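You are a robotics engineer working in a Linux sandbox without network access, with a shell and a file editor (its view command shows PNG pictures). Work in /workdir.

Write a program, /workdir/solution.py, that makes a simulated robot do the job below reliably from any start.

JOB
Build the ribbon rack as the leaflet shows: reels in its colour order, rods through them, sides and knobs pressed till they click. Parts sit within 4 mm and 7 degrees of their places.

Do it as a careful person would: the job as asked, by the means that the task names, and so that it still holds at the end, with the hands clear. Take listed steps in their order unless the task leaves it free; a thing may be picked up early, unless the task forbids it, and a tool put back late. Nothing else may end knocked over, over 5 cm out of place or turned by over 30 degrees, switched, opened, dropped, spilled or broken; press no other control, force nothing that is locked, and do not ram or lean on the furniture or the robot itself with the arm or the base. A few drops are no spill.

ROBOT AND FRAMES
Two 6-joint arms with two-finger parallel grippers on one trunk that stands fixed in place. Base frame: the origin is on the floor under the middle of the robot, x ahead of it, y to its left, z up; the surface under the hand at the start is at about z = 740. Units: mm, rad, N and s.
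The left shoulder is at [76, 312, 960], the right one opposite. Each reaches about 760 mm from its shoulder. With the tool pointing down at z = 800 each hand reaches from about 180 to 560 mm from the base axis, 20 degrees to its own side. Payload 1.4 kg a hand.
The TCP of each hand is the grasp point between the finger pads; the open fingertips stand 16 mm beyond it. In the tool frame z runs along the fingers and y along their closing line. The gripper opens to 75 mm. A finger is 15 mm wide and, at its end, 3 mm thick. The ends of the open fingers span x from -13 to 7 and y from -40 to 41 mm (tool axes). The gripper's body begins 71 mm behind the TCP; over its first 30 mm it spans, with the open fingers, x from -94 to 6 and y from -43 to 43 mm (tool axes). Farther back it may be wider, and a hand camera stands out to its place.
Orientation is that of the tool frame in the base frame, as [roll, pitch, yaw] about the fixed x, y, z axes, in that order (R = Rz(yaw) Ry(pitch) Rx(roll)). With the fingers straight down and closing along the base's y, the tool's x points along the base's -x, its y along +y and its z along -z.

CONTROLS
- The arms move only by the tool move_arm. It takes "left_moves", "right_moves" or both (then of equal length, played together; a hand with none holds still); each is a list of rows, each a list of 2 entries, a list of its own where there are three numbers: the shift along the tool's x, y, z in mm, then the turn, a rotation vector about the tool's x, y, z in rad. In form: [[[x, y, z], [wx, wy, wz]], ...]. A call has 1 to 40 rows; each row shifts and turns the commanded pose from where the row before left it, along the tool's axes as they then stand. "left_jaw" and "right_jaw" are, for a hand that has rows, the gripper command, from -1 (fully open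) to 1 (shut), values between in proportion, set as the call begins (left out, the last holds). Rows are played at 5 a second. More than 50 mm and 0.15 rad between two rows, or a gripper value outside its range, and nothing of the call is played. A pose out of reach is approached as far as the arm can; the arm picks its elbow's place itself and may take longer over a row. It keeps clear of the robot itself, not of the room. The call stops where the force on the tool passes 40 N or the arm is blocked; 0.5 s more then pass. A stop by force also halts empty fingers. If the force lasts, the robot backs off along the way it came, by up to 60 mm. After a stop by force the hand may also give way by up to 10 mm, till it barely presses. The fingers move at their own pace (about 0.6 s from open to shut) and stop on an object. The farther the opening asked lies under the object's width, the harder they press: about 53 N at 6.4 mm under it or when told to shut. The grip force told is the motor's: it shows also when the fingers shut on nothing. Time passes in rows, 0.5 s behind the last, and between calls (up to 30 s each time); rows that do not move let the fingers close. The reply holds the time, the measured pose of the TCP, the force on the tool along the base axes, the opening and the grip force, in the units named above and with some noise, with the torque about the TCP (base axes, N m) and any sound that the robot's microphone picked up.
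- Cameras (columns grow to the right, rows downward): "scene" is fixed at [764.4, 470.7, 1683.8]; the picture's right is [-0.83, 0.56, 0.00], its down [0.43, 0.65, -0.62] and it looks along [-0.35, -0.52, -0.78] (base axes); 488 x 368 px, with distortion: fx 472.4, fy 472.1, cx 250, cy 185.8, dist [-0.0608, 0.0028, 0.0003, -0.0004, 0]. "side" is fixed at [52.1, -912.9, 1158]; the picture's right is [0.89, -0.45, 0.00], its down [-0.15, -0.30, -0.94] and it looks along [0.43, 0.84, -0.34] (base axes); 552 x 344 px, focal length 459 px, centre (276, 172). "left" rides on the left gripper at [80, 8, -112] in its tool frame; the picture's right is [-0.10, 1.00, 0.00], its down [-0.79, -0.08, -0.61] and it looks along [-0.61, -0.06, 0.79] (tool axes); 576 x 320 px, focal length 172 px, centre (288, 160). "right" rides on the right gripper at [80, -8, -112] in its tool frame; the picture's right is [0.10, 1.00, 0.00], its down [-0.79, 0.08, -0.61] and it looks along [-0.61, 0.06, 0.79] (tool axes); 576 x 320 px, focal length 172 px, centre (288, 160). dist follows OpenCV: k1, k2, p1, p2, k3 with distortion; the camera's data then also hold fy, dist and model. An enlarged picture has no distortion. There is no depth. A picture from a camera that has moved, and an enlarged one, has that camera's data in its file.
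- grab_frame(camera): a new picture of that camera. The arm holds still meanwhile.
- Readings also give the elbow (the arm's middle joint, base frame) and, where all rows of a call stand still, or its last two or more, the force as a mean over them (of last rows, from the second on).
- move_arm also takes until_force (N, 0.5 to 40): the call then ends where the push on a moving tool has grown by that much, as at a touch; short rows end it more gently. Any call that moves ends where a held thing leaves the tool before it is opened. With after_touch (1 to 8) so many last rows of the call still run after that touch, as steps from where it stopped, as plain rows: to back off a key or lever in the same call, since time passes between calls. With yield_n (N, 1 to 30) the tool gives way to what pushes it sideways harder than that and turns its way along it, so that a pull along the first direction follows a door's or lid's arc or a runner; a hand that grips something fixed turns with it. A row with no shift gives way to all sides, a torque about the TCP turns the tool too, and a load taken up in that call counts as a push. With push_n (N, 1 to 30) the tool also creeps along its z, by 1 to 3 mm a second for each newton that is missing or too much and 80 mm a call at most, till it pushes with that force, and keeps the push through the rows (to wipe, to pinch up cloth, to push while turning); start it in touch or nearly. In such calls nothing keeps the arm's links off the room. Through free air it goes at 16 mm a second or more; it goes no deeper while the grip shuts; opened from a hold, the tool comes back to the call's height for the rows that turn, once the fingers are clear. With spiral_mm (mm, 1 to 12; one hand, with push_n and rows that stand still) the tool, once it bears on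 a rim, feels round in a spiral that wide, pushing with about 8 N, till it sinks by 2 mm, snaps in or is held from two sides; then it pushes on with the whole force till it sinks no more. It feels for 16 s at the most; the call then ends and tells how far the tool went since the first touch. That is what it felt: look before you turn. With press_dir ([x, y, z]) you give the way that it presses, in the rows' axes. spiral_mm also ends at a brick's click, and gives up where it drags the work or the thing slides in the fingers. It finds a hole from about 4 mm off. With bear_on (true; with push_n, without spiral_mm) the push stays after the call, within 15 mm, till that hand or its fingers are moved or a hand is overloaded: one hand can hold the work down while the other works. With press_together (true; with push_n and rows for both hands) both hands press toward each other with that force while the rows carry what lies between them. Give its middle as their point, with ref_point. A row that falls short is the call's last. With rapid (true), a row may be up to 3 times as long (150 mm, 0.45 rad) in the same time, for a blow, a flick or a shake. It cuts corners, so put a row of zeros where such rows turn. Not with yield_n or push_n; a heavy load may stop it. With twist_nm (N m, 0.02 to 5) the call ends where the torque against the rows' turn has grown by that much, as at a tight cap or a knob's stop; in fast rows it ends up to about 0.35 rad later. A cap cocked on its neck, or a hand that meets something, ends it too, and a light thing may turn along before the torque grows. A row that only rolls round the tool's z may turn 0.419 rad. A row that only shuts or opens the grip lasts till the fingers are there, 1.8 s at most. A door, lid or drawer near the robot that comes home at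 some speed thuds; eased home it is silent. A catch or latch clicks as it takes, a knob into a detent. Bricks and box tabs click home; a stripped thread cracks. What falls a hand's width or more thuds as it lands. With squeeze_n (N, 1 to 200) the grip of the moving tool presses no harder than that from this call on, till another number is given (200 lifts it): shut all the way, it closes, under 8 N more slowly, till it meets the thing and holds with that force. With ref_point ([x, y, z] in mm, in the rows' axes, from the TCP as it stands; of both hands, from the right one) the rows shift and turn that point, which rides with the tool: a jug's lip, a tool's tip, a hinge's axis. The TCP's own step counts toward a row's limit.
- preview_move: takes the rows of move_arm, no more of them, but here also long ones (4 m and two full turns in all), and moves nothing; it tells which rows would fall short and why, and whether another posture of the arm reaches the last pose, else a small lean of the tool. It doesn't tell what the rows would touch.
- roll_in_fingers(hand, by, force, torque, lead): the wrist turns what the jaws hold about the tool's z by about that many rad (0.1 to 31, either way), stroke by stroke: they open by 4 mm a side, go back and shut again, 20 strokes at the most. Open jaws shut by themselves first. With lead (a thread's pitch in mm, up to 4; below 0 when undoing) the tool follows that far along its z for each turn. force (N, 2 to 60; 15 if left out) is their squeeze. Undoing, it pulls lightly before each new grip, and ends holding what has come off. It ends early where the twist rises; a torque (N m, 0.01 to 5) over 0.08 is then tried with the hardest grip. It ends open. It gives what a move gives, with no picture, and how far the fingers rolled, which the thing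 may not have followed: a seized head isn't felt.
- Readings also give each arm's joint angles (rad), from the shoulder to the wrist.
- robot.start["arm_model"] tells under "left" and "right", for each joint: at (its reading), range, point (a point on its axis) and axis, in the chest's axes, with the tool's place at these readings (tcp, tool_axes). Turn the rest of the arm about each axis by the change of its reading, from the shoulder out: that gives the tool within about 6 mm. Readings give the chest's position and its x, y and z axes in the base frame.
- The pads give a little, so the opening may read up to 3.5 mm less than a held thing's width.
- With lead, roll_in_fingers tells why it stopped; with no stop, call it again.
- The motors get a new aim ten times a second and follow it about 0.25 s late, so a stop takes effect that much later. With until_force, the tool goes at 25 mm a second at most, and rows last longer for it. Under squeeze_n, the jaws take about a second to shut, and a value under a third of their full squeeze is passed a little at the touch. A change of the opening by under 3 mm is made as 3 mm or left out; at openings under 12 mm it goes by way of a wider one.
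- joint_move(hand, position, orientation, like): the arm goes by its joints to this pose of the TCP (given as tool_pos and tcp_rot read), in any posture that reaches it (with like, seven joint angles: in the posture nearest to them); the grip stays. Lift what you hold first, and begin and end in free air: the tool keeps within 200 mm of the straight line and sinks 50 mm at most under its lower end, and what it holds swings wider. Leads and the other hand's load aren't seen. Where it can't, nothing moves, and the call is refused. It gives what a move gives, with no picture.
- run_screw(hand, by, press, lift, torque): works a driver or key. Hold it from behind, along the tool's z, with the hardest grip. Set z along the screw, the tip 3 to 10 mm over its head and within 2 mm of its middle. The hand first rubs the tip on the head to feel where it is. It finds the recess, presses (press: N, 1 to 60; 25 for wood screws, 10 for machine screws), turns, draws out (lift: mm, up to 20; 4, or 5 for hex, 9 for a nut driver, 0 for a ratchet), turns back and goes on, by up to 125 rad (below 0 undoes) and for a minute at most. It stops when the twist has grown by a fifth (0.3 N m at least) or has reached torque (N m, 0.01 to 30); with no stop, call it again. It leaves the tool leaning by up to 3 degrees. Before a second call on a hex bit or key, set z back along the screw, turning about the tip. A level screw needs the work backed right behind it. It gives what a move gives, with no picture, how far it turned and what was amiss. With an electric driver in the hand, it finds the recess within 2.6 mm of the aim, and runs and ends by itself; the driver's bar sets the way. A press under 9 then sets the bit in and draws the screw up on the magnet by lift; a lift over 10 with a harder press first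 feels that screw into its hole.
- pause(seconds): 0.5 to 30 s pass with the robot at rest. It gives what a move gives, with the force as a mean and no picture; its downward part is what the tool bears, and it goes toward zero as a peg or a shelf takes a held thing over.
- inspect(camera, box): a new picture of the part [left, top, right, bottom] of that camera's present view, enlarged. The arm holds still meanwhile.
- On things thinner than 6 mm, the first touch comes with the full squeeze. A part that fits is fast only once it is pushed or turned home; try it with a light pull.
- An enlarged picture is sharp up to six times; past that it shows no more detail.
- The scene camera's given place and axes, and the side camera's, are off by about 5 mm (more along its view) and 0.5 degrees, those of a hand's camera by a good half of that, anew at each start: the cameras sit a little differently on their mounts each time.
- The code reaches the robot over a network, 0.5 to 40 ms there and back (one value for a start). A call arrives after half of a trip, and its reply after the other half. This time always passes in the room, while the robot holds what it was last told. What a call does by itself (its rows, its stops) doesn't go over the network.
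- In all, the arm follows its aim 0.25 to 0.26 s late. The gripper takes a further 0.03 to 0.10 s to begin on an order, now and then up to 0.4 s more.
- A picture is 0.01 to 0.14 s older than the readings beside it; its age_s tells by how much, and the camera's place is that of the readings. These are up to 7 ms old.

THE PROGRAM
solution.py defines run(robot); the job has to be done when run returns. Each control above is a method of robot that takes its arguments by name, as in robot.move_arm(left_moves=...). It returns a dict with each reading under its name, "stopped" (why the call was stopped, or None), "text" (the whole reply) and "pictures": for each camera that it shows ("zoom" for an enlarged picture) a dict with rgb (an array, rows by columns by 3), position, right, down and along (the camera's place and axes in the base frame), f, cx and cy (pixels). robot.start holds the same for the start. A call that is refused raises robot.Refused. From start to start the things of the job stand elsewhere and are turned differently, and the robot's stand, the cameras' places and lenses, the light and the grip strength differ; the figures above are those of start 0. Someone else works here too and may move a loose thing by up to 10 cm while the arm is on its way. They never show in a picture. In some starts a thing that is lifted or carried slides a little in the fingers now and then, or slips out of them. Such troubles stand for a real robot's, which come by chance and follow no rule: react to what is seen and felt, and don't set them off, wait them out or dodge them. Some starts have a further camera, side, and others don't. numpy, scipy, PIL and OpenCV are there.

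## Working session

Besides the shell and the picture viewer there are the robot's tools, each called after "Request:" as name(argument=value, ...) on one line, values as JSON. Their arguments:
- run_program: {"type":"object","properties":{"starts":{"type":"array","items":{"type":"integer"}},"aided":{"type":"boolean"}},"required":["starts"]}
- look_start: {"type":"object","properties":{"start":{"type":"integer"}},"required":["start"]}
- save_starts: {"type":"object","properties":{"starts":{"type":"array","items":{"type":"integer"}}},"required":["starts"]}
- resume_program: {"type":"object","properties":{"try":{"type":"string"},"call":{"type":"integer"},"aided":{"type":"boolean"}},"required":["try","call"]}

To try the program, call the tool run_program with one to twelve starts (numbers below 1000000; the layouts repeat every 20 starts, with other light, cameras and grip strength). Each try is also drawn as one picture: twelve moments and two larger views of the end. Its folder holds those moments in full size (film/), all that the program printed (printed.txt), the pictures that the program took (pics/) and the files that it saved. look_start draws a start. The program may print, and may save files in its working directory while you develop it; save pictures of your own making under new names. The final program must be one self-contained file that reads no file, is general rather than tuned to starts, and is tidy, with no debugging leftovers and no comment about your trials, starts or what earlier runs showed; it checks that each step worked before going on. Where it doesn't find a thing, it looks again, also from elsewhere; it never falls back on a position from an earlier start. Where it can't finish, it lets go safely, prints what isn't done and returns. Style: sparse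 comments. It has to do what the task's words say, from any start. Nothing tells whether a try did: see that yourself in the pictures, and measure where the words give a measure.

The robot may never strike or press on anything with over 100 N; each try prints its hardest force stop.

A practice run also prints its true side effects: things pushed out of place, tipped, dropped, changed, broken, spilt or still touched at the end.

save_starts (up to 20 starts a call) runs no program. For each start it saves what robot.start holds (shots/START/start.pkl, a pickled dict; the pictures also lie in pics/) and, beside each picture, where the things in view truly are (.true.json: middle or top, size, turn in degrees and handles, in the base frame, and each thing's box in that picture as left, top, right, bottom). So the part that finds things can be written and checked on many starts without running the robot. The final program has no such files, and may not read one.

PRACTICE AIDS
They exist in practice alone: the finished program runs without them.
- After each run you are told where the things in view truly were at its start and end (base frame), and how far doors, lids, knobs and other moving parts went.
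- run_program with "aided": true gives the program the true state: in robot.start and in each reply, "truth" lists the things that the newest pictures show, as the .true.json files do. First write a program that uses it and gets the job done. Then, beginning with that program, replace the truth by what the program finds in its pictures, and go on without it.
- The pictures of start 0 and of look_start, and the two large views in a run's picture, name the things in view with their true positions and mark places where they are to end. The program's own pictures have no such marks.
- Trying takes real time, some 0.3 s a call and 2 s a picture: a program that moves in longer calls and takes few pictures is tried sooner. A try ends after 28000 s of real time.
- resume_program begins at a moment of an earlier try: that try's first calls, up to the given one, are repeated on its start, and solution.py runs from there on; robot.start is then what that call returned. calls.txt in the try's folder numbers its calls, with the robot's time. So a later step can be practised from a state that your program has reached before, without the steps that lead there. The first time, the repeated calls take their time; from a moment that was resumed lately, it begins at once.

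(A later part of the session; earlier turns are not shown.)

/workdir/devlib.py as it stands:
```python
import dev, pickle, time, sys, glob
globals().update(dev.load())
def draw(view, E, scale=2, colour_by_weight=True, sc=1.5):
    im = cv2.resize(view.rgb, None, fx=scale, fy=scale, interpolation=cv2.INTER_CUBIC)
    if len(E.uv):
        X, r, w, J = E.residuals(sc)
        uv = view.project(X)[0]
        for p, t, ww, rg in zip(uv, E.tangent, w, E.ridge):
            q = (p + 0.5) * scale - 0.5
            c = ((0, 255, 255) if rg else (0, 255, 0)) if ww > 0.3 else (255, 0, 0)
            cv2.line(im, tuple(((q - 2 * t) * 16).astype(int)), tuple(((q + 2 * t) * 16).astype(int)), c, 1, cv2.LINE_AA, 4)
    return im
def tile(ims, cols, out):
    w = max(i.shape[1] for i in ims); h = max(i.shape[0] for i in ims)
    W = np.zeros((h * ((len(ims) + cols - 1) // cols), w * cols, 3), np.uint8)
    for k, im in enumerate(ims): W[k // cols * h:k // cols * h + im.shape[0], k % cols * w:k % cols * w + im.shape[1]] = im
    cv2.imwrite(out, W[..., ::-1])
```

```bash
cd /workdir; cat src/d_vision.py src/d_vision2.py src/d_vision3.py src/d_vision4.py
```

```text
HUE = np.array([[0.4, 0.4, 0.4], [1.5, 0, -1.5], [-1, 2, -1]], np.float32).T


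class Eye:
    """A camera pose (x right, y down, z along) that several pictures may share."""

    def __init__(self, T):
        self.T = T


class View:
    def __init__(self, picture, eye):
        self.eye, self.f = eye, float(picture["f"])
        self.centre = np.array([picture["cx"], picture["cy"]], float) - 0.5
        rgb = np.ascontiguousarray(picture["rgb"][..., :3])
        if picture.get("dist") is not None:
            K = np.array([[self.f, 0, self.centre[0]], [0, picture.get("fy", self.f), self.centre[1]], [0, 0, 1]])
            flat = K.copy()
            flat[1, 1] = self.f
            rgb = cv2.undistort(rgb, K, np.array(picture["dist"], float), None, flat)
        self.rgb = rgb
        self.size = np.array(rgb.shape[1::-1])
        self.tone = cv2.GaussianBlur(tone(rgb), (0, 0), 0.7)

    def project(self, X):
        C = apply(inv(self.eye.T), X)
        return self.centre + self.f * C[..., :2] / np.maximum(C[..., 2:], 1.0), C[..., 2]

    def rays(self, uv):
        d = (np.asarray(uv, float) - self.centre) / self.f
        return np.concatenate([d, np.ones(d.shape[:-1] + (1,))], -1) @ self.eye.T[:3, :3].T

    def inside(self, uv, margin=0):
        return ((uv >= margin) & (uv <= self.size - 1 - margin)).all(-1)


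def tone(rgb):
    return np.log(np.asarray(rgb, np.float32) + 25)


def camera_pose(picture):
    R = np.column_stack([picture[k] for k in ("right", "down", "along")])
    return pose(picture["position"], Rotation.from_matrix(R).as_matrix())


def cast(bodies, origin, rays):
    """First hit of each ray: its depth, the solid's running number and its shaded colour."""
    depth, which = np.full(len(rays), np.inf), np.full(len(rays), -1)
    colour = np.zeros((len(rays), 3))
    length = np.linalg.norm(rays, axis=1)
    k = -1
    for body in bodies:
        R = body.T[:3, :3]
        o, d = (origin - body.at) @ R, rays @ R
        mids = np.array([s.mid for s in body.solids]) - o
        reach = np.array([s.reach for s in body.solids])
        slack = (mids ** 2).sum(1) - reach ** 2
        near = (mids @ d.T >= np.sqrt(np.maximum(slack, 0))[:, None] * length) | (slack < 0)[:, None]
        for s, mask in zip(body.solids, near):
            k += 1
            i = np.flatnonzero(mask)
            if not len(i):
                continue
            slope = d[i] @ s.normals.T + 1e-12
            t = (s.offsets - s.normals @ o) / slope
            entering = np.where(slope < 0, t, -np.inf)
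            face = entering.argmax(1)
            enter = entering[np.arange(len(i)), face]
            hit = (enter < np.where(slope > 0, t, np.inf).min(1)) & (enter > 0) & (enter < depth[i])
            i, up = i[hit], s.normals[face[hit]] @ R[2]
            depth[i], which[i] = enter[hit], k
            colour[i] = s.colour * (0.68 + 0.32 * up[:, None])
    return depth, which, colour


class Edges:
    """Visible points of the model's edges in one view, with the change of colour expected across each.

    An edge is `faint` where like colours meet, so that only the light tells which side is the brighter.
    """

    def __init__(self, view, bodies, wanted, spacing=7.0, grid=True):
        self.view, self.bodies = view, bodies
        eye = view.eye.T[:3, 3]
        parts, k = [], -1
        for b, body in enumerate(bodies):
            local = apply(inv(body.T), eye)
            for s in body.solids:
                k += 1
                if body not in wanted or not s.edges:
                    continue
                uv, z = view.project(apply(body.T, s.mid))
                if z < -s.reach or (z > 2 * s.reach and not view.inside(uv, -2.5 * view.f * s.reach / z)):
                    continue
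                P, D = s.outline(local, max(1.0, spacing * max(norm(local - s.mid), 80) / view.f))
                parts.append((P, D, np.full(len(P), b), np.full(len(P), k), np.zeros(len(P), bool)))
            if body.name == "mat" and body in wanted and grid:
                P, D = grid_marks()
                first = k + 1 - len(body.solids)
                parts.append((P, D, np.full(len(P), b), np.full(len(P), first), np.ones(len(P), bool)))
        parts.append((np.zeros((0, 3)), np.zeros((0, 3)), np.zeros(0, int), np.zeros(0, int), np.zeros(0, bool)))
        self.P, self.D, self.body, self.solid, self.ridge = (np.concatenate(c) for c in zip(*parts))
        X, D = self.world()
        self.uv, z = view.project(X)
        t = view.project(X + 0.1 * D)[0] - self.uv
        self.tangent = unit(t)
        self.normal = self.tangent[:, ::-1] * [1, -1]
        self.z = z
        across = np.abs((unit(X - eye) * np.cross(D, EZ)).sum(1))
        fine = view.f / np.maximum(z, 1) * np.sqrt(np.maximum(1 - across ** 2, 0)) > 0.75
        slant = np.linalg.norm(t, axis=1) * 10 * z / view.f
        sparse = slant > np.where(self.ridge, 0.25, 0.05 + 0.2 * (np.arange(len(z)) * 0.618 % 1))
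        self.keep((z > 20) & view.inside(self.uv, 4) & sparse & (fine | ~self.ridge))
        wide = np.where(self.ridge, 3.0, 1.1)[:, None] * self.normal
        n = len(self.uv)
        depth, which, colour = cast(bodies, eye, view.rays(np.vstack([self.uv - wide, self.uv + wide])))
        own = (which.reshape(2, n) == self.solid)
        clear = ((depth.reshape(2, n) > self.z - 2.0 - 6 * self.z / view.f) | (own & ~own.all(0))).all(0)
        change = tone(colour[n:]) - tone(colour[:n])
        self.change = np.where(self.ridge[:, None], 0.1, change)
        self.faint = ~self.ridge & (np.linalg.norm(change, axis=1) < 0.22)
        self.change[self.faint] = 0.25
        inner = self.faint & (np.abs(np.diff(np.minimum(depth, 1e5).reshape(2, n), axis=0)[0]) < 4 + 12 * self.z / view.f)
        outline = own.any(0) & clear & (which.reshape(2, n) >= 0).all(0)
        self.keep(np.where(self.ridge, own.all(0), outline & ~(inner | self.faint & own.all(0))))

    def keep(self, mask):
        for name, value in list(vars(self).items()):
            if isinstance(value, np.ndarray):
                setattr(self, name, value[mask])

    def world(self):
        T = np.array([b.T for b in self.bodies])[self.body]
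        return np.einsum("nij,nj->ni", T[:, :3, :3], self.P) + T[:, :3, 3], np.einsum("nij,nj->ni", T[:, :3, :3], self.D)

    def search(self, reach):
        """How well the picture answers at each whole offset along the normals, and the best three spots."""
        n = len(self.uv)
        self.answer = np.zeros((n, 2 * reach + 3))
        self.spots, self.strength = np.zeros((n, 3)), np.zeros((n, 3))
        if not n:
            return
        offsets = np.arange(-reach - 3, reach + 4)
        line = self.uv[:, None] + offsets[:, None] * self.normal[:, None]
        profile = np.zeros((n, len(offsets), 3))
        for along in (-2.0, -0.7, 0.7, 2.0):
            at = (line + along * self.tangent[:, None]).astype(np.float32)
            profile += cv2.remap(self.view.tone, at[..., 0], at[..., 1], cv2.INTER_LINEAR, borderMode=cv2.BORDER_REPLICATE) / 4
        step = profile[:, 3:-1] - profile[:, 1:-3]
        crest = np.minimum(profile[:, 2:-2] - profile[:, :-4], profile[:, 2:-2] - profile[:, 4:]).mean(2)
        bend = (profile[:, 2:-2] - (profile[:, :-4] + profile[:, 4:]) / 2).mean(2)
        size = np.linalg.norm(self.change, axis=1)[:, None]
        fit = np.einsum("nkc,nc->nk", step, self.change) / size
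        fit[self.faint] = np.abs(fit[self.faint])
        alike = np.clip((fit / (np.linalg.norm(step, axis=2) + 1e-6) - 0.45) / 0.35, 0, 1)
        ridge = self.ridge[:, None]
        raw = np.where(ridge, bend, fit)
        self.answer = np.where(ridge, np.clip(crest / 0.035, 0, 1) * (crest < 0.3),
                               np.clip(fit / (0.1 + 0.22 * size), 0, 1) * alike)
        a, b, c = raw[:, :-2], raw[:, 1:-1], raw[:, 2:]
        peak = np.where((b > a) & (b >= c) & (self.answer[:, 1:-1] > 0.3), self.answer[:, 1:-1] + 0.3 * np.tanh(b), 0)
        best = np.argsort(-peak, axis=1)[:, :3]
        fine = np.arange(-reach, reach + 1) + 0.5 * (a - c) / np.minimum(a - 2 * b + c, -1e-9) * (peak > 0)
        self.spots = np.take_along_axis(fine, best, 1)
        self.strength = np.minimum(np.take_along_axis(peak, best, 1), 1)

    def residuals(self, scale):
        """Distance to the likeliest spot, its weight, and its slope with respect to a shift of the point."""
        X = self.world()[0]
        uv, z = self.view.project(X)
        miss = self.spots - ((uv - self.uv) * self.normal).sum(1)[:, None]
        weight = self.strength / (1 + (miss / scale) ** 2) ** 2
        pick = weight.argmax(1)[:, None]
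        flat = (uv - self.view.centre) / self.view.f
        slope = np.column_stack([self.normal, -(self.normal * flat).sum(1)]) * (self.view.f / z)[:, None]
        return X, np.take_along_axis(miss, pick, 1)[:, 0], np.take_along_axis(weight, pick, 1)[:, 0], slope @ self.view.eye.T[:3, :3].T


def grid_marks():
    xs, ys = (np.arange(lo + GRID, hi, GRID) for lo, hi in (MAT_X, MAT_Y))
    a = [(x, y + k * GRID, 0) for x in xs for y in ys[:-1] for k in (0.3, 0.7)]
    b = [(x + k * GRID, y, 0) for x in xs[:-1] for y in ys for k in (0.3, 0.7)]
    return np.array(a + b), np.array([EY] * len(a) + [EX] * len(b))
def spread(shift, turn, about=(0, 0, 0)):
    """Information matrix of a nudge that is known to `shift` mm and `turn` rad at the offset `about`."""
    A = lever(about)
    return A.T @ np.diag(1 / np.r_[np.broadcast_to(shift, 3), np.broadcast_to(turn, 3)] ** 2) @ A


def in_axes(T, information):
    """An information matrix that is given in the axes of T, in the outer axes."""
    axes = np.kron(np.eye(2), T[:3, :3])
    return axes @ information @ axes.T


def fit(views, bodies, wanted, free, stages, riding=()):
    """Move the eyes and bodies in `free` (thing -> information matrix) till the edges lie on the pictures' edges.

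    Bodies in `riding` (body -> eye or body) are carried along with that one. Returns the edges and the covariances.
    """
    things, riding = list(free), dict(riding)
    slot = {t: slice(6 * i, 6 * i + 6) for i, t in enumerate(things)}
    moved = np.zeros(6 * len(things))
    prior = np.zeros((len(moved), len(moved)))
    for t in things:
        prior[slot[t], slot[t]] = free[t]
    for reach, scales in stages:
        sets = [Edges(v, bodies, wanted) for v in views]
        for E in sets:
            E.search(reach)
        for scale in np.repeat(scales, 2):
            H, g = prior.copy(), -prior @ moved
            for E in sets:
                X, miss, weight, slope = E.residuals(scale)
                A = np.zeros((len(X), len(moved)))

                def pull(thing, rows, sign):
                    if thing in slot:
                        A[rows, slot[thing]] += sign * np.hstack([slope[rows], np.cross(X[rows] - thing.T[:3, 3], slope[rows])])

                pull(E.view.eye, slice(None), -1)
                for b in np.unique(E.body):
                    pull(bodies[b], E.body == b, 1)
                    pull(riding.get(bodies[b]), E.body == b, 1)
                weight = weight / (1.5 * scale) ** 2
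                H, g = H + (A.T * weight) @ A, g + (A.T * weight) @ miss
            step = np.linalg.solve(H, g)
            moved += step
            for t in sorted(things, key=lambda t: isinstance(t, Eye)):
                before, t.T = t.T, nudged(t.T, step[slot[t]])
                for body, eye in riding.items():
                    if eye is t:
                        body.T = t.T @ inv(before) @ body.T
    C = np.linalg.inv(H)
    return sets, {t: C[slot[t], slot[t]] for t in things}


def agreement(sets, bodies=None, unseen=0.0):
    """The share of expected edge points that the pictures confirm; it tends to `unseen` where there are few."""
    hits = total = 0
    for E in sets:
        rows = ~E.faint & ~E.ridge & np.isin(E.body, [i for i, b in enumerate(E.bodies) if bodies is None or b in bodies])
        if rows.any():
            hits, total = hits + (E.residuals(1.5)[2][rows] > 0.3).sum(), total + rows.sum()
    return (hits + 6 * unseen) / (total + 6)


def scan(E, moves, blur=1.6, most=500):
    """Score of each rigid move (4 x 4, in the kit's frame) of the edge points."""
    rows = np.flatnonzero(~E.ridge & ~E.faint)
    if not len(rows):
        return np.zeros(len(moves))
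    rows = rows[np.linspace(0, len(rows) - 1, min(most, len(rows))).astype(int)]
    soft = cv2.GaussianBlur(E.view.tone, (0, 0), blur)
    slopes = np.stack(np.gradient(soft, axis=(1, 0)), -1).reshape(-1, 6) * 2.5 * blur
    size = np.linalg.norm(E.change[rows], axis=1)
    expect = (unit(E.change[rows])[:, :, None] * E.normal[rows][:, None]).reshape(-1, 6).astype(np.float32)
    X = np.c_[E.world()[0][rows], np.ones(len(rows))]
    scores = []
    for chunk in np.array_split(inv(E.view.eye.T) @ moves, len(moves) // 400 + 1):
        C = X @ chunk[:, :3].transpose(0, 2, 1)
        uv = np.rint(E.view.centre + E.view.f * C[..., :2] / np.maximum(C[..., 2:], 1)).astype(int)
        seen = E.view.inside(uv)
        got = slopes[(uv[..., 1] * E.view.size[0] + uv[..., 0]) * seen]
        along = (got * expect).sum(-1)
        alike = np.clip(along / (np.linalg.norm(got, axis=-1) + 0.03), 0, 1)
        scores.append((np.clip(along / (0.1 + 0.3 * size), 0, 1) * alike ** 2 * seen).mean(1))
    return np.concatenate(scores)


def turns_about(point, vectors):
    return pose(point, rot(vectors)) @ pose(-point)


def peaks(scores, places, apart, count):
    chosen = []
    for i in np.argsort(-scores)[:2000]:
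        if all(norm(places[i] - places[j]) > apart for j in chosen):
            chosen.append(i)
            if len(chosen) == count:
                break
    return chosen


WIDE = ((12, (7, 5, 3.5)), (6, (2.5, 1.7)), (4, (1.3, 1.0)))
NARROW = WIDE[1:]
def locate(view, bodies, wanted, doubt, riding=()):
    """Find the eye when it may be turned by `doubt` rad from where it is thought to be."""
    eye, start = view.eye, view.eye.T
    held = {body: inv(start) @ body.T for body in riding}
    step = max(2.4 / view.f, doubt / 12)
    steps = np.arange(-doubt, doubt + 1e-6, step)
    turns = lattice(steps, steps, np.linspace(-0.7, 0.7, 2 * int(doubt / 0.04) + 3) * doubt) @ start[:3, :3].T
    moves = turns_about(start[:3, 3], turns)
    scores = scan(Edges(view, bodies, wanted, grid=False), moves, max(1.6, 0.6 * step * view.f))
    found = []
    for i in peaks(scores, turns, 3 * step, 3):
        eye.T = inv(moves[i]) @ start
        for body, T in held.items():
            body.T = eye.T @ T
        sets, _ = fit([view], bodies, wanted, {eye: spread(15, 0.1)}, WIDE, dict.fromkeys(riding, eye))
        found.append((agreement(sets), eye.T))
        if found[-1][0] > 0.55:
            break
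    score, eye.T = max(found, key=lambda f: f[0])
    for body, T in held.items():
        body.T = eye.T @ T
    return score


def find_kit(picture, bodies, height, cell=8, half=480):
    """The kit's pose in the base frame, the camera's in the kit's, and how well the picture bears them out."""
    camera = camera_pose(picture)
    view = View(picture, Eye(camera))
    xs, ys = np.arange(-half, 900 + half, cell), np.arange(-600 - half, 600 + half, cell)
    uv, depth = view.project(lattice(xs, ys, [height + 10]).reshape(len(xs), len(ys), 3))
    uv = np.where(depth[..., None] > 100, uv, -1e3).astype(np.float32)
    plan = cv2.remap(cv2.GaussianBlur(view.tone, (0, 0), 1.2), uv[..., 0], uv[..., 1], cv2.INTER_LINEAR,
                     borderValue=view.tone.mean((0, 1)).tolist())
    span = np.arange(-half, half + 1, cell)
    spots = lattice(span, span, [0])
    drawn = tone(cast(bodies, 5000 * EZ, spots - 5000 * EZ)[2]).reshape(len(span), len(span), 3)
    within = (np.abs(spots[:, :2] - (np.mean(MAT_X), 0)) < (np.ptp(MAT_X) / 2 + 25, MAT_Y[1] + 25)).all(1)
    within = within.reshape(len(span), -1).astype(np.float32)
    plan, drawn = plan @ HUE, cv2.GaussianBlur(drawn, (0, 0), 0.8) @ HUE
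    guesses = []
    for yaw in range(0, 360, 4):
        M = cv2.getRotationMatrix2D((half / cell, half / cell), yaw, 1)
        mask = cv2.warpAffine(within, M, within.shape)[..., None]
        turned = cv2.warpAffine(drawn, M, within.shape)
        match = cv2.matchTemplate(plan, (turned - (turned * mask).sum((0, 1)) / mask.sum()) * mask, cv2.TM_CCORR)
        i, j = np.unravel_index(match.argmax(), match.shape)
        guesses.append((match.max(), pose((xs[i] + half, ys[j] + half, height)) @ turn(EZ, yaw)))
    found = []
    for _, guess in sorted(guesses, key=lambda g: -g[0])[:2]:
        view.eye.T = inv(guess) @ camera
        found.append((locate(view, bodies, bodies, 0.025), view.eye.T))
    score, eye = max(found, key=lambda f: f[0])
    kit = camera @ inv(eye)
    return pose(kit[:3, 3], swing(kit[:3, 2], EZ) @ kit[:3, :3]), eye, score
FACES = np.concatenate([turn(EX, [0, 90, 180, 270]), turn(EY, [90, 270])])


def ground(X):
    on_mat = (X[..., 0] > MAT_X[0]) & (X[..., 0] < MAT_X[1]) & (np.abs(X[..., 1]) < MAT_Y[1])
    return np.where(on_mat, 0.0, -10.0)


class Clues:
    """For each colour, how much better it explains the pixels of a view than the known bodies do, from -1 to 1."""

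    def __init__(self, view, bodies, colours, step=2):
        self.view, self.step = view, step
        seen = view.tone[::step, ::step]
        pixels = lattice(range(seen.shape[0]), range(seen.shape[1]))[:, ::-1] * step
        depth, which, drawn = cast(bodies, view.eye.T[:3, 3], view.rays(pixels))
        self.depth, which, drawn = (a.reshape(seen.shape[:2] + a.shape[1:]) for a in (depth, which, tone(drawn)))
        bare = which == 0 if (which == 0).mean() > 0.05 else which <= 1
        light = np.median((seen - drawn)[bare], 0) if bare.any() else 0

        def unlike(expected, darker):
            d = (seen - expected) @ HUE
            d[..., 0] -= np.clip(d[..., 0], -darker, 0.15)
            return np.linalg.norm(d, axis=-1)

        known = np.min([unlike(np.roll(d, shift, (0, 1)) + light, 0.2) for d in (drawn, cv2.blur(drawn, (3, 3)))
                        for shift in lattice((-1, 0, 1), (-1, 0, 1))], 0)
        self.maps = np.array([np.clip((np.minimum(known, 0.6) - unlike(tone(c) + light, 0.45)) / 0.3, -1, 1) for c in colours])

    def blurred(self, pixels):
        other = copy.copy(self)
        other.maps = np.array([cv2.GaussianBlur(m, (0, 0), pixels / self.step) for m in self.maps])
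        return other

    def at(self, X, colour):
        """The clue at each point; none where that is out of sight."""
        uv, z = self.view.project(X)
        shown = self.view.inside(uv, self.step) & (z > 30)
        u, v = np.moveaxis(np.rint(uv / self.step).astype(int) * shown[..., None], -1, 0)
        return self.maps[colour, v, u] * (shown & (z < self.depth[v, u] + 12))


def likely_spots(views, others, part, count):
    """Where on the table the views show the part's colour unexplained."""
    colour = part.solids[2 if part.kind == "reel" else 0].colour
    spots = lattice(range(MAT_X[0] - 70, MAT_X[1] + 130, 7), range(-620, 621, 7), range(2, 110, 14))
    scores = -spots[:, 2] / 400 - np.linalg.norm(spots - part.centre, axis=1) / 1500
    for view in views:
        size = view.f / norm(view.eye.T[:3, 3])
        clue = Clues(view, others, [colour], 1).blurred(4 * size).at(spots, 0)
        scores = scores + np.maximum(clue, 0.4 * clue)
    return spots[peaks(scores, spots, 20 + part.reach / 2, count)]


def likely_poses(views, others, part, spot, count):
    """Poses near the spot in which the part covers the most of what looks like it, found by random search."""
    points, normals, colours = part.surface()
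    colours, shade = np.unique(colours, axis=0, return_inverse=True)
    clues = [Clues(view, others, colours) for view in views]
    best = (pose(spot) @ turn(EZ, np.arange(0, 360, 60))[:, None] @ FACES).reshape(-1, 4, 4)
    for scale in 0.8 ** np.arange(13):
        steps = RANDOM.normal(size=(len(best), 100, 6)) * RANDOM.uniform(0, scale, (len(best), 100, 1))
        shifts = steps[..., :3] * (8 + 0.6 * points.max(0)) @ best[:, :3, :3].swapaxes(-1, -2)
        trials = nudged(best[:, None], np.concatenate([shifts, steps[..., 3:] * (0.25, 0.25, 0.45)], -1))
        R = trials[..., :3, :3].swapaxes(-1, -2)
        X = points @ R + trials[..., None, :3, 3]
        air = X[..., 2].min(-1) - ground(trials[..., :3, 3])
        trials[..., 2, 3] -= np.minimum(air, 0)
        X[..., 2] -= np.minimum(air, 0)[..., None]
        scores = -0.0004 * np.clip(air, 0, 40)
        for clue in clues:
            eye = clue.view.eye.T[:3, 3]
            facing = np.maximum(normals @ R @ unit(eye - spot), 0)
            blur = (0.8 + 7 * scale) * clue.view.f / norm(eye - spot)
            scores = scores + (facing * clue.blurred(blur).at(X, shade.ravel())).mean(-1)
        best = trials[np.arange(len(best)), scores.argmax(1)]
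    shapes = np.concatenate([best[:, :3, 3], 25 * best[:, :3, 1], 25 * np.abs(best[:, :3, 2]) * (part.kind in ("side", "rail"))], 1)
    return best[peaks(scores.max(1), shapes, 8, count)] @ pose(-part.middle)


def refit(views, bodies, part, starts, information, riders=()):
    """Fit the part's edges from each of these poses, leave it in the best, and tell how well the views bear that out."""
    found = []
    for T in starts:
        move([part, *riders], T @ inv(part.T))
        sets, _ = fit(views, bodies, [part, *riders], {part: information}, WIDE, dict.fromkeys(riders, part))
        found.append((agreement(sets), part.T))
    score, T = max(found, key=lambda f: f[0])
    move([part, *riders], T @ inv(part.T))
    return score


def move(bodies, T):
    for body in bodies:
        body.T = T @ body.T
```

```bash
cd /workdir; cat src/a_math.py src/b_shapes.py src/c_kit.py src/c_kit2.py
```

```text
import contextlib
import copy
import itertools
from collections import Counter, namedtuple

import cv2
import numpy as np
from scipy.spatial import ConvexHull
from scipy.spatial.transform import Rotation

EX, EY, EZ = np.eye(3)
RANDOM = np.random.default_rng(0)


def rot(v):
    v = np.asarray(v, float)
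    return cv2.Rodrigues(v)[0] if v.ndim == 1 else Rotation.from_rotvec(v.reshape(-1, 3)).as_matrix().reshape(v.shape + (3,))


def rotvec(R):
    return Rotation.from_matrix(R).as_rotvec()


def unit(v):
    v = np.asarray(v, float)
    return v / (np.linalg.norm(v, axis=-1, keepdims=True) + 1e-12)


def norm(v):
    return float(np.linalg.norm(v))


def pose(p=(0, 0, 0), R=np.eye(3)):
    T = np.zeros(np.broadcast_shapes(np.shape(p)[:-1], np.shape(R)[:-2]) + (4, 4))
    T[..., :3, :3], T[..., :3, 3], T[..., 3, 3] = R, p, 1
    return T


def turn(axis, degrees):
    return pose(R=rot(np.multiply.outer(np.radians(degrees), axis)))


def inv(T):
    return np.linalg.inv(T)


def apply(T, X):
    return np.asarray(X, float) @ T[:3, :3].T + T[:3, 3]


def nudged(T, d):
    """T shifted by d[:3] and turned about its own origin by d[3:], both in the outer frame."""
    d = np.asarray(d, float)
    return pose(T[..., :3, 3] + d[..., :3], rot(d[..., 3:]) @ T[..., :3, :3] if d.shape[-1] > 3 else T[..., :3, :3])


def gap(A, B):
    """The nudge that takes A to B."""
    return np.concatenate([B[..., :3, 3] - A[..., :3, 3], rotvec(B[..., :3, :3] @ A[..., :3, :3].swapaxes(-1, -2))], -1)


def lever(offset):
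    """Turns a nudge about one point into the same nudge about the point `offset` farther."""
    A = np.eye(6)
    A[:3, 3:] = np.cross(offset, np.eye(3))
    return A


def swing(a, b):
    """The least rotation that takes direction a to direction b."""
    c = np.cross(unit(a), unit(b))
    return rot(unit(c) * np.arctan2(norm(c), unit(a) @ unit(b)))


def lattice(*axes):
    return np.stack(np.meshgrid(*axes, indexing="ij"), -1).reshape(-1, len(axes))
class Solid:
    """A convex piece: a box, a cylinder along one axis, or the hull of some points."""

    def __init__(self, lo, hi, colour, axis=None, points=None, edges=True):
        self.lo, self.hi = np.array(lo, float), np.array(hi, float)
        self.mid, self.half = (self.lo + self.hi) / 2, (self.hi - self.lo) / 2
        self.colour, self.axis, self.edges = np.array(colour, float), axis, edges
        self.reach = norm(self.half)
        corners = np.array(list(itertools.product((-1, 1), repeat=3))) * self.half + self.mid
        if axis is not None:
            ring = self._ring(np.arange(24) * np.pi / 12)
            tip = np.eye(3)[axis]
            self.normals = np.vstack([tip, -tip, ring])
            self.offsets = self.normals @ self.mid + np.linalg.norm(self.normals * self.half, axis=1)
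            self.points = np.vstack([self.mid + (ring[::2] + s * tip) * self.half for s in (-1, 1)])
            return
        self.points = corners if points is None else np.array(points, float)
        planes = np.unique(ConvexHull(self.points).equations.round(6), axis=0)
        self.normals, self.offsets = planes[:, :3], -planes[:, 3]
        on = np.abs(self.points @ self.normals.T - self.offsets) < 1e-3
        self.lines = [(self.points[i], self.points[j]) for i, j in itertools.combinations(range(len(on)), 2)
                      if (on[i] & on[j]).sum() >= 2]

    def _ring(self, a):
        ring = np.zeros((len(a), 3))
        ring[:, (self.axis + 1) % 3], ring[:, (self.axis + 2) % 3] = np.cos(a), np.sin(a)
        return ring

    def outline(self, eye, step):
        """Points and tangents along the edges, with a cylinder's limbs as seen from eye."""
        out, lines = [], []
        if self.axis is None:
            lines = self.lines
        else:
            tip, r = np.eye(3)[self.axis], self.half[(self.axis + 1) % 3]
            n = max(12, int(2 * np.pi * r / step))
            a = (np.arange(n) + 0.5) * 2 * np.pi / n
            for s in (-1, 1):
                out.append((self.mid + (self._ring(a) + s * tip) * self.half, self._ring(a + np.pi / 2)))
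            e = eye - self.mid
            u, v = e[(self.axis + 1) % 3], e[(self.axis + 2) % 3]
            if np.hypot(u, v) > r:
                limbs = self._ring(np.arctan2(v, u) + np.array([-1, 1]) * np.arccos(r / np.hypot(u, v)))
                lines = [(self.mid + (w - tip) * self.half, self.mid + (w + tip) * self.half) for w in limbs]
        for a, b in lines:
            length = norm(b - a)
            if length > 0.6 * step:
                n = max(1, int(length / step))
                out.append((a + np.outer((np.arange(n) + 0.5) / n, b - a), np.tile((b - a) / length, (n, 1))))
        if not out:
            return np.zeros((0, 3)), np.zeros((0, 3))
        return np.vstack([o[0] for o in out]), np.vstack([o[1] for o in out])

    def skin(self):
        """Points along the edges, for telling what comes near what."""
        if self.reach > 400:
            return np.zeros((0, 3))
        return np.vstack([self.outline(self.mid + 1e3 * w, 2 + self.reach / 10)[0] for w in
                          ([EZ] if self.axis is None else np.delete(np.eye(3), self.axis, 0))])

    def distance(self, X):
        return (X @ self.normals.T - self.offsets).max(-1)


def box(x, y, z, colour, **kw):
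    return Solid(*zip(sorted(x), sorted(y), sorted(z)), colour, **kw)


def cylinder(axis, span, radius, colour, at=(0, 0, 0), **kw):
    lo, hi = np.array(at, float) - radius, np.array(at, float) + radius
    lo[axis], hi[axis] = sorted(span)
    return Solid(lo, hi, colour, axis=axis, **kw)


def hull(points, colour, **kw):
    return Solid(np.min(points, 0), np.max(points, 0), colour, points=points, **kw)


class Body:
    def __init__(self, name, solids, T, kind=None):
        self.name, self.solids, self.T, self.kind = name, solids, T, kind or name
        self.lo, self.hi = np.array([s.lo for s in solids]), np.array([s.hi for s in solids])
        self.skin = np.vstack([s.skin() for s in solids])
        self.middle = (self.lo.min(0) + self.hi.max(0)) / 2
        self.reach = norm(self.hi.max(0) - self.middle)

    @property
    def at(self):
        return self.T[:3, 3]

    @property
    def centre(self):
        return apply(self.T, self.middle)

    def surface(self, count=130):
        """Points spread evenly over the surface, measured from the middle, with their normals and colours."""
        X = RANDOM.uniform(self.lo.min(0) - 1, self.hi.max(0) + 1, (20000, 3))
        depths = [X @ s.normals.T - s.offsets for s in self.solids]
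        outside = np.array([d.max(1) for d in depths])
        rows = np.flatnonzero(np.abs(outside.min(0)) < 0.5)[:count]
        owners = outside.argmin(0)[rows]
        normals = [self.solids[k].normals[depths[k][i].argmax()] for i, k in zip(rows, owners)]
        return X[rows] - self.middle, np.array(normals), np.array([self.solids[k].colour for k in owners])

    def distance(self, X, limit):
        """Roughly the least distance of the points from the body, if it is under the limit."""
        X = (X - self.at) @ self.T[:3, :3]
        if len(X):
            for i in np.flatnonzero(((X.min(0) < self.hi + limit) & (X.max(0) > self.lo - limit)).all(1)):
                limit = min(limit, self.solids[i].distance(X).min())
        return limit


def clearance(these, those, limit=20):
    for a in these:
        skin = apply(a.T, a.skin)
        for b in those:
            if norm(a.centre - b.centre) < a.reach + b.reach + limit:
                limit = b.distance(skin, limit)
                limit = a.distance(apply(b.T, b.skin), limit)
    return limit
# The kit's drawing. Its frame lies on the mat, under the middle of the rack; the label faces -x.
MAT, TABLE, BLOCK = (118, 129, 128), (187, 163, 112), (143, 126, 92)
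WALNUT, OAK, WHITE, BORE = (109, 84, 65), (181, 134, 81), (210, 206, 198), (95, 92, 88)
SHADOW, PLASTIC = (45, 30, 20), (38, 38, 38)
RIBBON = dict(red=(198, 65, 58), orange=(199, 117, 48), yellow=(218, 193, 59), green=(73, 135, 69),
              teal=(65, 166, 147), blue=(64, 100, 164), purple=(113, 76, 140), pink=(190, 122, 128))
MAT_X, MAT_Y, GRID = (-115, 185), (-430, 430), 20
DECK, ROW, PITCH, SIDE_Y, AXLE, SIDE_TOP = 18.0, 45.0, 26.45, 61.1, 45.2, 89.6
HEAD_Y, KNOB_Y, RAIL_Z = 67.0, -77.0, 95.4
CRADLES = dict(red=(115, -165), blue=(115, -235), purple=(-45, -165), green=(-45, -235),
               teal=(115, 165), yellow=(115, 235), orange=(-45, 165), pink=(-45, 235))
STORE_X = 35


def mat_solids():
    s = [box(MAT_X, MAT_Y, (-10, 0), MAT), box((-3000, 3000), (-3000, 3000), (-40, -10), TABLE, edges=False)]
    for x, y in CRADLES.values():
        s += [box((x + k * 16.7, x + k * 24.7), (y - 10.7, y + 10.7), (0, 7.1), BLOCK) for k in (-1, 1)]
    for g in (-1, 1):
        s.append(box((131, 159), (g * 36, g * 44), (0, 7.7), BLOCK))
        for k in (-1, 1):
            s.append(box((STORE_X + k * 9, STORE_X + k * 14), (g * 190, g * 210), (0, 3.7), BLOCK))
            s.append(box((STORE_X - 35, STORE_X + 35), (g * 375 + k * 6.6, g * 375 + k * 11.6), (0, 11.7), BLOCK))
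            s += [box((x - 4, x + 4), (g * 305 + k * 5.7, g * 305 + k * 10.5), (0, 18.8), BLOCK) for x in (-15, 85)]
    return s


def base_solids():
    s = [box((-91.7, 84.7), (-84.7, 84.7), (0, DECK - 0.1), WALNUT),
         box((-89, -73.7), (-40, 40), (DECK - 1, DECK + 0.2), (235, 232, 220))]
    for g in (-1, 1):
        x = g * ROW
        s.append(box((-40.6, 40.6), (g * 54.8, g * 67.4), (DECK - 1, DECK + 0.05), SHADOW))
        s += [box((x + k * 19.8, x + k * 24.9), (-54.3, 54.3), (DECK, DECK + 7.9), WALNUT) for k in (-1, 1)]
        s += [box((x - 19.8, x + 19.8), (k * PITCH - 1.5, k * PITCH + 1.5), (DECK, DECK + 7.9), WALNUT) for k in range(-2, 3)]
    return s


def reel_solids(colour):
    return [cylinder(1, (-10.7, -9.5), 27, WHITE), cylinder(1, (9.5, 10.7), 27, WHITE),
            cylinder(1, (-9.5, 9.5), 26.6, colour), cylinder(1, (-10.75, 10.75), 23, colour),
            cylinder(1, (-10.8, 10.8), 10.5, WHITE), cylinder(1, (-10.85, 10.85), 7.8, BORE)]


def side_solids():
    """Origin at the middle of the shoulder that comes to lie on the deck."""
    top = SIDE_TOP - DECK
    holes = [cylinder(1, (-5.9, 5.9), 5.7, (90, 60, 32), at=(g * ROW, 0, AXLE - DECK)) for g in (-1, 1)]
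    return [box((-71.7, 71.7), (-5.85, 5.85), (0, top - 0.2), OAK), box((-40, 40), (-5.85, 5.85), (-12.3, 0), OAK),
            cylinder(2, (top - 0.2, top + 10.4), 4, OAK)] + holes


def rod_solids():
    """Origin under the head; the tip points along -y."""
    return [cylinder(1, (1.5, 14.5), 11.1, OAK), cylinder(1, (0, 16), 9.3, OAK), cylinder(1, (-144, 0), 4.95, OAK),
            cylinder(1, (-148, -144), 3.3, OAK, edges=False)]


def knob_solids():
    """The hole opens toward +y."""
    return [cylinder(1, (-8.3, 9.9), 11, WALNUT), cylinder(1, (-10, -8.3), 9.2, WALNUT), cylinder(1, (9, 9.95), 5.1, SHADOW)]


def rail_solids():
    holes = [cylinder(2, (-5.8, 5.8), 4.65, SHADOW, at=(0, g * SIDE_Y, 0)) for g in (-1, 1)]
    return [box((-10.75, 10.75), (-75.7, 75.7), (-5.75, 5.75), WALNUT)] + holes


def kit_bodies():
    """Every part where the kit stores it."""
    bodies = [Body("mat", mat_solids(), pose()), Body("base", base_solids(), pose()),
              Body("rail", rail_solids(), pose((145, 0, 14)))]
    bodies += [Body(c + " reel", reel_solids(RIBBON[c]), pose((x, y, 27)), "reel") for c, (x, y) in CRADLES.items()]
    for word, g in (("left", 1), ("right", -1)):
        bodies += [Body(word + " side", side_solids(), pose((STORE_X, g * 375, 12.5)), "side"),
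                   Body(word + " rod", rod_solids(), pose((STORE_X - 66, g * 305, 19), rot(EZ * np.pi / 2)), "rod"),
                   Body(word + " knob", knob_solids(), pose((STORE_X, g * 200, 10.8)), "knob")]
    return {b.name: b for b in bodies}
def finger_solids(sign):
    """One finger in the tool's axes, its pad at y = 0."""
    def piece(*levels, **kw):
        return hull([(x, sign * y, z) for z, back, outer in levels for x in (back, 6.5) for y in (0, outer)], PLASTIC, **kw)
    fin = [(x, sign * y, z) for x, z, outer in ((-50, -30, 8), (-50, -57, 20), (-94, -45, 12), (-94, -57, 14)) for y in (0, outer)]
    return [piece((16, -5, 2.2), (-12, -30, 7.3)), piece((-12, -30, 7.3), (-30, -52, 14), (-52, -52, 23.5)),
            piece((-52, -52, 23.5), (-76, -48, 23.5), edges=False), hull(fin, PLASTIC, edges=False)]


def palm_solids():
    return [box((-94, 7), (-43, 43), (-92, -64), PLASTIC, edges=False),
            cylinder(2, (-200, -92), 32, PLASTIC, at=(-44, 0, 0), edges=False)]


def camera_solids(y):
    cube = lattice((-14, 14), (-14, 14), (-26, 2)) @ rot(-0.66 * EY).T + (80, y, -112)
    stick = [(x, y + dy, z + dz) for x, z in ((-14, -150), (85, -130)) for dy in (-8, 8) for dz in (-9, 9)]
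    return [hull(cube, PLASTIC, edges=False), hull(stick, PLASTIC, edges=False)]
```

```bash
cd /workdir; ls runs/032_start93 | head -50; ls runs/032_start93/pics | tail -30; sed -n 195,260p runs/032_start93/calls.txt | cut -c1-200; cat rl.py; cat hooks.py
```

```text
calls.txt
ck_100.pkl
ck_124.pkl
ck_148.pkl
ck_172.pkl
ck_191.pkl
ck_207.pkl
ck_255.pkl
ck_259.pkl
ck_263.pkl
ck_267.pkl
ck_271.pkl
ck_275.pkl
ck_279.pkl
ck_33.pkl
ck_56.pkl
ck_78.pkl
ck_start.pkl
dump.pkl
film
film.png
log.txt
ov
pics
printed.txt
solution.py
280_zoom.json
280_zoom.png
281_zoom.json
281_zoom.png
282_zoom.json
282_zoom.png
283_zoom.json
283_zoom.png
284_zoom.json
284_zoom.png
285_zoom.json
285_zoom.png
286_zoom.json
286_zoom.png
287_zoom.json
287_zoom.png
288_zoom.json
288_zoom.png
293_scene.json
293_scene.png
298_scene.json
298_scene.png
303_scene.json
303_scene.png
308_scene.json
308_scene.png
313_scene.json
313_scene.png
318_scene.json
318_scene.png
195 334.5 s move_arm
196 334.6 s grab_frame
197 336.4 s move_arm
198 336.5 s grab_frame
199 338.9 s move_arm
200 338.9 s inspect
201 341.2 s move_arm
202 342.5 s move_arm
203 345.7 s move_arm
204 348.2 s move_arm
205 350.1 s move_arm
206 352.2 s move_arm
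207 354.4 s move_arm
208 355.9 s pause
209 356.6 s joint_move
210 357.4 s joint_move
211 358.5 s move_arm
212 359.6 s move_arm
213 361.8 s move_arm
214 366.6 s move_arm
215 366.6 s grab_frame
216 366.8 s grab_frame
217 366.9 s grab_frame
218 367.2 s grab_frame
219 367.4 s inspect
220 367.4 s inspect
221 367.4 s inspect
222 368.7 s inspect
223 368.7 s inspect
224 368.8 s inspect
225 371.4 s inspect
226 371.4 s inspect
227 371.4 s inspect
228 373.8 s inspect
229 373.8 s inspect
230 375.4 s inspect
231 375.4 s inspect
232 375.5 s inspect
233 377.9 s inspect
234 378.8 s inspect
235 378.9 s inspect
236 378.9 s inspect
237 387.6 s move_arm
238 389.9 s move_arm
239 390.0 s grab_frame
240 390.0 s grab_frame
241 390.2 s grab_frame
242 390.3 s inspect
243 390.4 s inspect
244 391.8 s inspect
245 391.8 s inspect
246 393.3 s inspect
247 393.3 s inspect
248 394.9 s inspect
249 394.9 s inspect
250 396.7 s inspect
251 396.7 s inspect
252 398.4 s inspect
253 398.4 s inspect
254 400.1 s inspect
255 400.1 s inspect
256 431.6 s pause
257 432.4 s joint_move
258 433.1 s joint_move
259 433.1 s grab_frame
260 464.6 s pause
from devlib import *
import json
np.set_printoptions(suppress=True, linewidth=200, precision=1, floatmode="fixed")
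def pic(path):
    d = json.load(open(path + '.json')); d['rgb'] = cv2.imread(path + '.png')[..., ::-1]; return d
def listing(run):
    return sorted(f[:-5] for f in glob.glob('/workdir/runs/%s/pics/*.json' % run))
class Fake:
    class Refused(Exception): pass
    def __init__(self, start): self.start = start
def job_at(run, call):
    run = '/workdir/runs/' + run
    state = pickle.load(open("%s/ck_%d.pkl" % (run, call), "rb")); robot = Fake(pickle.load(open(run + "/ck_start.pkl", "rb")))
    job = Job(robot); job.scene.T = state["scene"]
    for n, T in state["parts"].items(): job.parts[n].T = T
    for a, s in zip(job.arms, state["arms"]): vars(a).update({k: v for k, v in s.items() if k != "drag"}, load=s["load"] and job.parts[s["load"]])
    for k, v in state["lists"].items(): setattr(job, k, type(getattr(job, k))(job.parts[n] for n in v))
    return job
def records(run):
    out = []
    with open('/workdir/runs/%s/dump.pkl' % run, 'rb') as f:
        while True:
            try: out.append(pickle.load(f))
            except Exception: return out
def restore(job, state):
    job.scene.T = state["scene"]
    for n, T in state["parts"].items(): job.parts[n].T = T
    for a, s in zip(job.arms, state["arms"]): vars(a).update(copy.deepcopy({k: v for k, v in s.items() if k != "drag"}), load=s["load"] and job.parts[s["load"]])
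    for k, v in state["lists"].items(): setattr(job, k, type(getattr(job, k))(job.parts[n] for n in v))
class Replay:
    """job = Replay(run).at(call, name): the state before that look; pictures come from the record."""
    class Refused(Exception): pass
    def __init__(self, run):
        self.run, self.recs = run, records(run); self.start = pickle.load(open('/workdir/runs/%s/ck_start.pkl' % run, 'rb'))
        self.calls = {r[1]: r for r in self.recs if r[0] == 'call'}; self.states = [r for r in self.recs if r[0] == 'state']
        self.files = {}
        for f in listing(run):
            d = json.load(open(f + '.json')); self.files[self.key(d)] = f
        self.job = Job(self); self.kit0 = self.states[0][5]['kit']
    def key(self, d): return tuple(np.round([*d['position'], d['f'], d['cx'], d['cy'], d.get('age_s', 0)], 2))
    def at(self, call, name):
        r = [r for r in self.states if r[2] == name and r[1] <= call][-1]; restore(self.job, r[5]); self.n = r[1]
        self.args = [self.job.arms[x[1] == 'right'] if isinstance(x, tuple) and x[0] == 'arm' else self.job.parts[x[1]] if isinstance(x, tuple) and x[0] == 'part' else {self.job.parts[k]: v for k, v in x.items()} if isinstance(x, dict) else x for x in r[3]]; self.kw = r[4]
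        return self.job
    def next(self, camera, **kw):
        while True:
            self.n += 1; r = self.calls[self.n]
            if r[2] not in ('inspect', 'grab_frame'): raise StopIteration('no picture at %d' % self.n)
            if r[3]['camera'] == camera: break
        p = list(r[4]['pictures'].values())[0]; p = dict(p, rgb=cv2.imread(self.files[self.key(p)] + '.png')[..., ::-1])
        return dict(r[4], pictures={camera: p, 'zoom': p})
    grab_frame = inspect = next
    def truth(self, call, name):
        return [(np.array(t['centre']) - self.kit0, t.get('yaw'), t.get('tilt')) for t in self.calls[call][4].get('truth') or [] if t['name'] == name]
class Rerun(Replay):
    """Serves every recorded reply in turn, so that the same code can be stepped through."""
    def __getattr__(self, name):
        if name in ('move_arm', 'joint_move', 'pause'):
            def f(**kw):
                self.n += 1; r = self.calls[self.n]; assert r[2] == name, (self.n, r[2], name); return r[4]
            return f
import os, pickle, sys, time, traceback
np.set_printoptions(suppress=True, linewidth=200, precision=1, floatmode="fixed")
LOG = open("log.txt", "w"); SPENT = {}; N = dict(call=0, pic=0, depth=0, snags=[], off={}, truth=[])
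def say(*a): print("  " * N["depth"] + " ".join(str(x) for x in a), file=LOG, flush=True)
DUMP = open("dump.pkl", "wb")
def dump(*a): pickle.dump(a, DUMP); DUMP.flush()
def tname(b): return dict(reel=b.name.split()[0] + " ribbon reel", side="rack side", rod="rod", knob="rod knob", rail="top rail", base="rack base")[b.kind]
def truth_of(b):
    tr = [t for t in N["truth"] if t["name"] == tname(b)]
    if tr and "kit" in N:
        t = min(tr, key=lambda t: norm(np.array(t["centre"]) - N["kit"] - b.centre)); return np.array(t["centre"]) - N["kit"] - b.centre, t, len(tr)
def watch():
    job = N.get("job")
    for b in job.parts.values() if job else ():
        got = b.name != "mat" and truth_of(b)
        if got and (got[2] == 2 or b.kind in ("reel", "rail", "base")):
            d = got[0] * (norm(got[0]) > 6)
            if norm(d - N["off"].get(b.name, 0)) > 5: say("TRUTH", b.name, "off by", got[0], "at", got[0] + b.centre, "yaw", got[1].get("yaw"), "tilt", got[1].get("tilt")); N["off"][b.name] = d
class Counted:
    def __init__(self, robot): self.robot, self.start, self.Refused = robot, robot.start, robot.Refused
    def __getattr__(self, name):
        def f(**kw):
            N["call"] += 1
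            t0 = time.time(); r = getattr(self.robot, name)(**kw); SPENT[name] = SPENT.get(name, 0) + time.time() - t0; N["t"] = r.get("t", N.get("t"))
            N["reply"] = r
            dump("call", N["call"], name, {k: v for k, v in kw.items() if "moves" not in k}, {k: {c: {a: b for a, b in p.items() if a != "rgb"} for c, p in v.items()} if k == "pictures" else v for k, v in r.items() if k != "pictures" or name in ("inspect", "grab_frame")})
            if name in ("inspect", "grab_frame"): N["truth"] = r.get("truth") or []; watch()
            extra = [l for l in r["text"].split("\n") if l and not l.startswith(("t:", "left_", "right_", "chest", "left joints", "right joints"))]
            if name not in ("inspect", "grab_frame") and extra: say("#%d" % N["call"], name, "|".join(extra)[:300])
            return r
        return f
def overlay(view, E):
    im = cv2.resize(view.rgb, None, fx=2, fy=2, interpolation=cv2.INTER_CUBIC)
    if len(E.uv):
        X, r, w, J = E.residuals(1.5)
        for p, t, ww, rg in zip(view.project(X)[0], E.tangent, w, E.ridge):
            q = (p + 0.5) * 2 - 0.5
            cv2.line(im, tuple(((q - 2 * t) * 16).astype(int)), tuple(((q + 2 * t) * 16).astype(int)), ((0, 255, 255) if rg else (0, 255, 0)) if ww > 0.3 else (255, 0, 0), 1, cv2.LINE_AA, 4)
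    return im
def six(d): return "%s %s" % (d[:3], np.degrees(d[3:]))
def wrap(name, fn, cls=Job):
    old = getattr(cls, name); setattr(cls, name, lambda self, *a, **k: fn(old, self, *a, **k))
_fit = fit
def fit(views, *a, **k):
    out = _fit(views, *a, **k); N["last"] = out[0]; return out
def shot(tag):
    N["pic"] += 1; os.makedirs("ov", exist_ok=True); sets = N["last"]
    for E, k in zip(sets, ("", "b", "c")): cv2.imwrite("ov/%03d%s.jpg" % (N["pic"], k), overlay(E.view, E)[..., ::-1], [cv2.IMWRITE_JPEG_QUALITY, 70])
    return "%s p%d ag %.2f" % (tag, N["pic"], agreement(sets))
def lean(b):
    R = b.T[:3, :3]
    if b.kind in ("reel", "rod", "knob"): return np.degrees(np.arcsin(np.clip(R[:, 1] * np.sign(R[1, 1]), -1, 1)))[[2, 0]] * (1, -1)
    return np.degrees(rotvec(R if R[0, 0] > 0 else R @ rot(np.pi * EZ)))
def h_look(old, self, arm, loose=(), *a, **k):
    T0 = arm.tool; B0 = {b: (arm.grip if b is arm.load else b.T) for b in [*dict(loose), self.base]}
    try: seen = old(self, arm, loose, *a, **k)
    except Snag: say(shot("LOOK FAILED " + arm.name[0])); raise
    out = [shot("#%d look %s" % (N["call"], arm.name[0])), "d%.1f b%.2f" % (norm(T0[:3, 3] - arm.tool[:3, 3]), seen[self.base])]
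    for b, T in B0.items():
        if b is self.base and norm(b.at - T[:3, 3]) < 1: continue
        out += ["| %.2f" % seen[b] if b is not self.base else "| base", self.in_rack(b) if b is arm.load else b.at, "r", lean(b)]
        if b is arm.load: out += ["slip %.1f" % np.degrees(gap(T, arm.grip)[4])] + ["tip %s" % self.in_rack(b, (0, -148, 0))] * (b.kind == "rod")
        got = truth_of(b)
        if got and norm(got[0]) > 2: out += ["err", got[0]]
    say(*out)
    return seen
def h_move(name):
    def f(old, self, arm, goal, *a, **k):
        c = N["call"]; r = old(self, arm, goal, *a, **k); goal = a[-1] if a and name == "glide" else goal
        say(name, "x%d" % (N["call"] - c), "miss", six(gap(goal, arm.tool))) if N["call"] > c else 0; return r
    return f
def h_step(name):
    def f(old, self, *a, **k):
        say("#%d t%.0f" % (N["call"], N.get("t", 0)), name, *[getattr(x, "name") for x in a if hasattr(x, "name")], *["%s cost %.1f w%.0f z%s rest %s" % (x.arm.name, x.cost, x.width, x.tool[:3, 2], None if x.rest is None else x.rest[:2, 3]) for x in a if isinstance(x, Carry)]); N["depth"] += 1
        try: r = old(self, *a, **k)
        except Snag as e:
            if not hasattr(e, "told"): say("SNAG", e); N["snags"].append(str(e)); e.told = 1
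            raise
        finally: N["depth"] -= 1
        if name == "find": say(shot("found" if r else "NOT FOUND"), a[0].centre, lean(a[0]), (truth_of(a[0]) or [None])[0])
        if name == "find_in_hand": say(shot("slid" if r else "same"), (truth_of(a[0].load) or [None])[0])
        if name in ("install", "prepare"): checkpoint(self, a[0].name if a else "ready")
        return r
    return f
def h_seat(old, self, arm):
    m = arm.mount; old(self, arm); say(shot("mount"), six(gap(m, arm.mount)))
def h_jaws(old, self, arm, *a, **k):
    old(self, arm, *a, **k); a[0] or say("jaws", arm.name[0], arm.opening)
def h_missing(old, self):
    r = old(self); r and say(shot("missing"), {b.name: round(v, 2) for b, v in r.items()}); return r
def h_play(old, self, aims, free=True, **k):
    try: return old(self, aims, free, **k)
    finally:
        if "press" in (sys._getframe(2).f_code.co_name, sys._getframe(4).f_code.co_name): say("push", *["%s F %s at %s" % (a.name, a.force, a.tool[:3, 3]) for a in aims])
_refit = refit
def refit(views, bodies, part, starts, *a, **k):
    r = _refit(views, bodies, part, starts, *a, **k); say("refit %.2f" % r, part.centre, lean(part), len(views), "views"); return r
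wrap("look", h_look); wrap("seat_camera", h_seat); wrap("jaws", h_jaws); wrap("missing", h_missing); wrap("play", h_play)
for n in ("glide", "settle", "steer"): wrap(n, h_move(n))
for n in dir(Job):
    if n in ("wake", "pick", "put_down", "shed", "find", "find_in_hand", "recover", "install", "prepare", "wind_up") or n.startswith(("set_", "press")): wrap(n, h_step(n))
def state_of(job):
    keep = lambda o, skip: {k: v for k, v in vars(o).items() if k not in skip}
    names = lambda bs: [b.name for b in bs]
    state = dict(arms=[dict(keep(a, ("chain", "fingers", "palm", "links", "load")), load=a.load and a.load.name) for a in job.arms],
                 parts={n: b.T for n, b in job.parts.items()}, call=N["call"], pic=N["pic"], scene=job.scene.T, kit=N.get("kit"),
                 lists={k: names(getattr(job, k)) for k in ("built", "lost", "moved", "suspects")}, shares={b.name: v for b, v in job.shares.items()},
                 carry=job.carry and (job.carry.cost, job.carry.arm.name, job.carry.width, job.carry.tool, job.carry.rest))
    return state
def h_dump(name):
    def f(old, self, *a, **k):
        short = lambda x: ("arm", x.name) if isinstance(x, Arm) else ("part", x.name) if isinstance(x, Body) else {b.name: v for b, v in x.items()} if isinstance(x, dict) else None if isinstance(x, list) else x
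        dump("state", N["call"], name, [short(x) for x in a], k, state_of(self)); return old(self, *a, **k)
    return f
for n in ("look", "look_held", "find_in_hand", "find", "missing", "fetch", "put_down", "hover"): wrap(n, h_dump(n))
_note = Arm.note_drag
def note_drag(self): dump("drag", N["call"], self.name, self.aim, self.q, self.heading, self.run, self.drag(self.q), self.chain.weight(self.q)); _note(self)
Arm.note_drag = note_drag
def checkpoint(job, tag):
    state = state_of(job)
    if not os.path.exists("ck_start.pkl"): pickle.dump(job.robot.start, open("ck_start.pkl", "wb"))
    pickle.dump(state, open("ck_%d.pkl" % N["call"], "wb")); say("CHECKPOINT", tag, "call", N["call"])
def restore(robot, run, call):
    state = pickle.load(open("%s/ck_%d.pkl" % (run, call), "rb")); robot.start = pickle.load(open(run + "/ck_start.pkl", "rb"))
    job = Job(robot); job.scene.T = state["scene"]; N.update(call=call, kit=state["kit"])
    for n, T in state["parts"].items(): job.parts[n].T = T
    for a, s in zip(job.arms, state["arms"]): vars(a).update({k: v for k, v in s.items() if k != "drag"}, load=s["load"] and job.parts[s["load"]])
    for k, v in state["lists"].items(): setattr(job, k, type(getattr(job, k))(job.parts[n] for n in v))
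    job.shares = {job.parts[n]: v for n, v in state["shares"].items()}
    if state["carry"]: job.carry = Carry(state["carry"][0], job.arms[state["carry"][1] == "right"], *state["carry"][2:])
    return job
def h_recover(old, self):
    checkpoint(self, "before recover"); return old(self)
wrap("recover", h_recover)
_init = Job.__init__
def __init(self, robot):
    _init(self, robot); N["job"] = self
    for t in robot.start.get("truth") or []:
        if t["name"] == "rack base" and "kit" not in N: N["kit"] = np.array(t["centre"]) * (1, 1, 0) + (3.5, 0, 750)
Job.__init__ = __init
_run = run
def run(robot):
    t0 = time.time(); robot = Counted(robot)
    try:
        if "RESUME" in globals():
            job = restore(robot, *RESUME[:2])
            if len(RESUME) > 2: exec(RESUME[2])
            else: job.persist(job.recover) if job.lost or job.suspects or any(a.load for a in job.arms) else 0; job.build(); job.wind_up()
        else: _run(robot)
    except Exception: say(traceback.format_exc()); print("CRASH")
    say("END took", round(time.time() - t0), "cpu", round(time.process_time()), {k: round(v) for k, v in SPENT.items()}, N.get("t"), N["call"], N["snags"])
```

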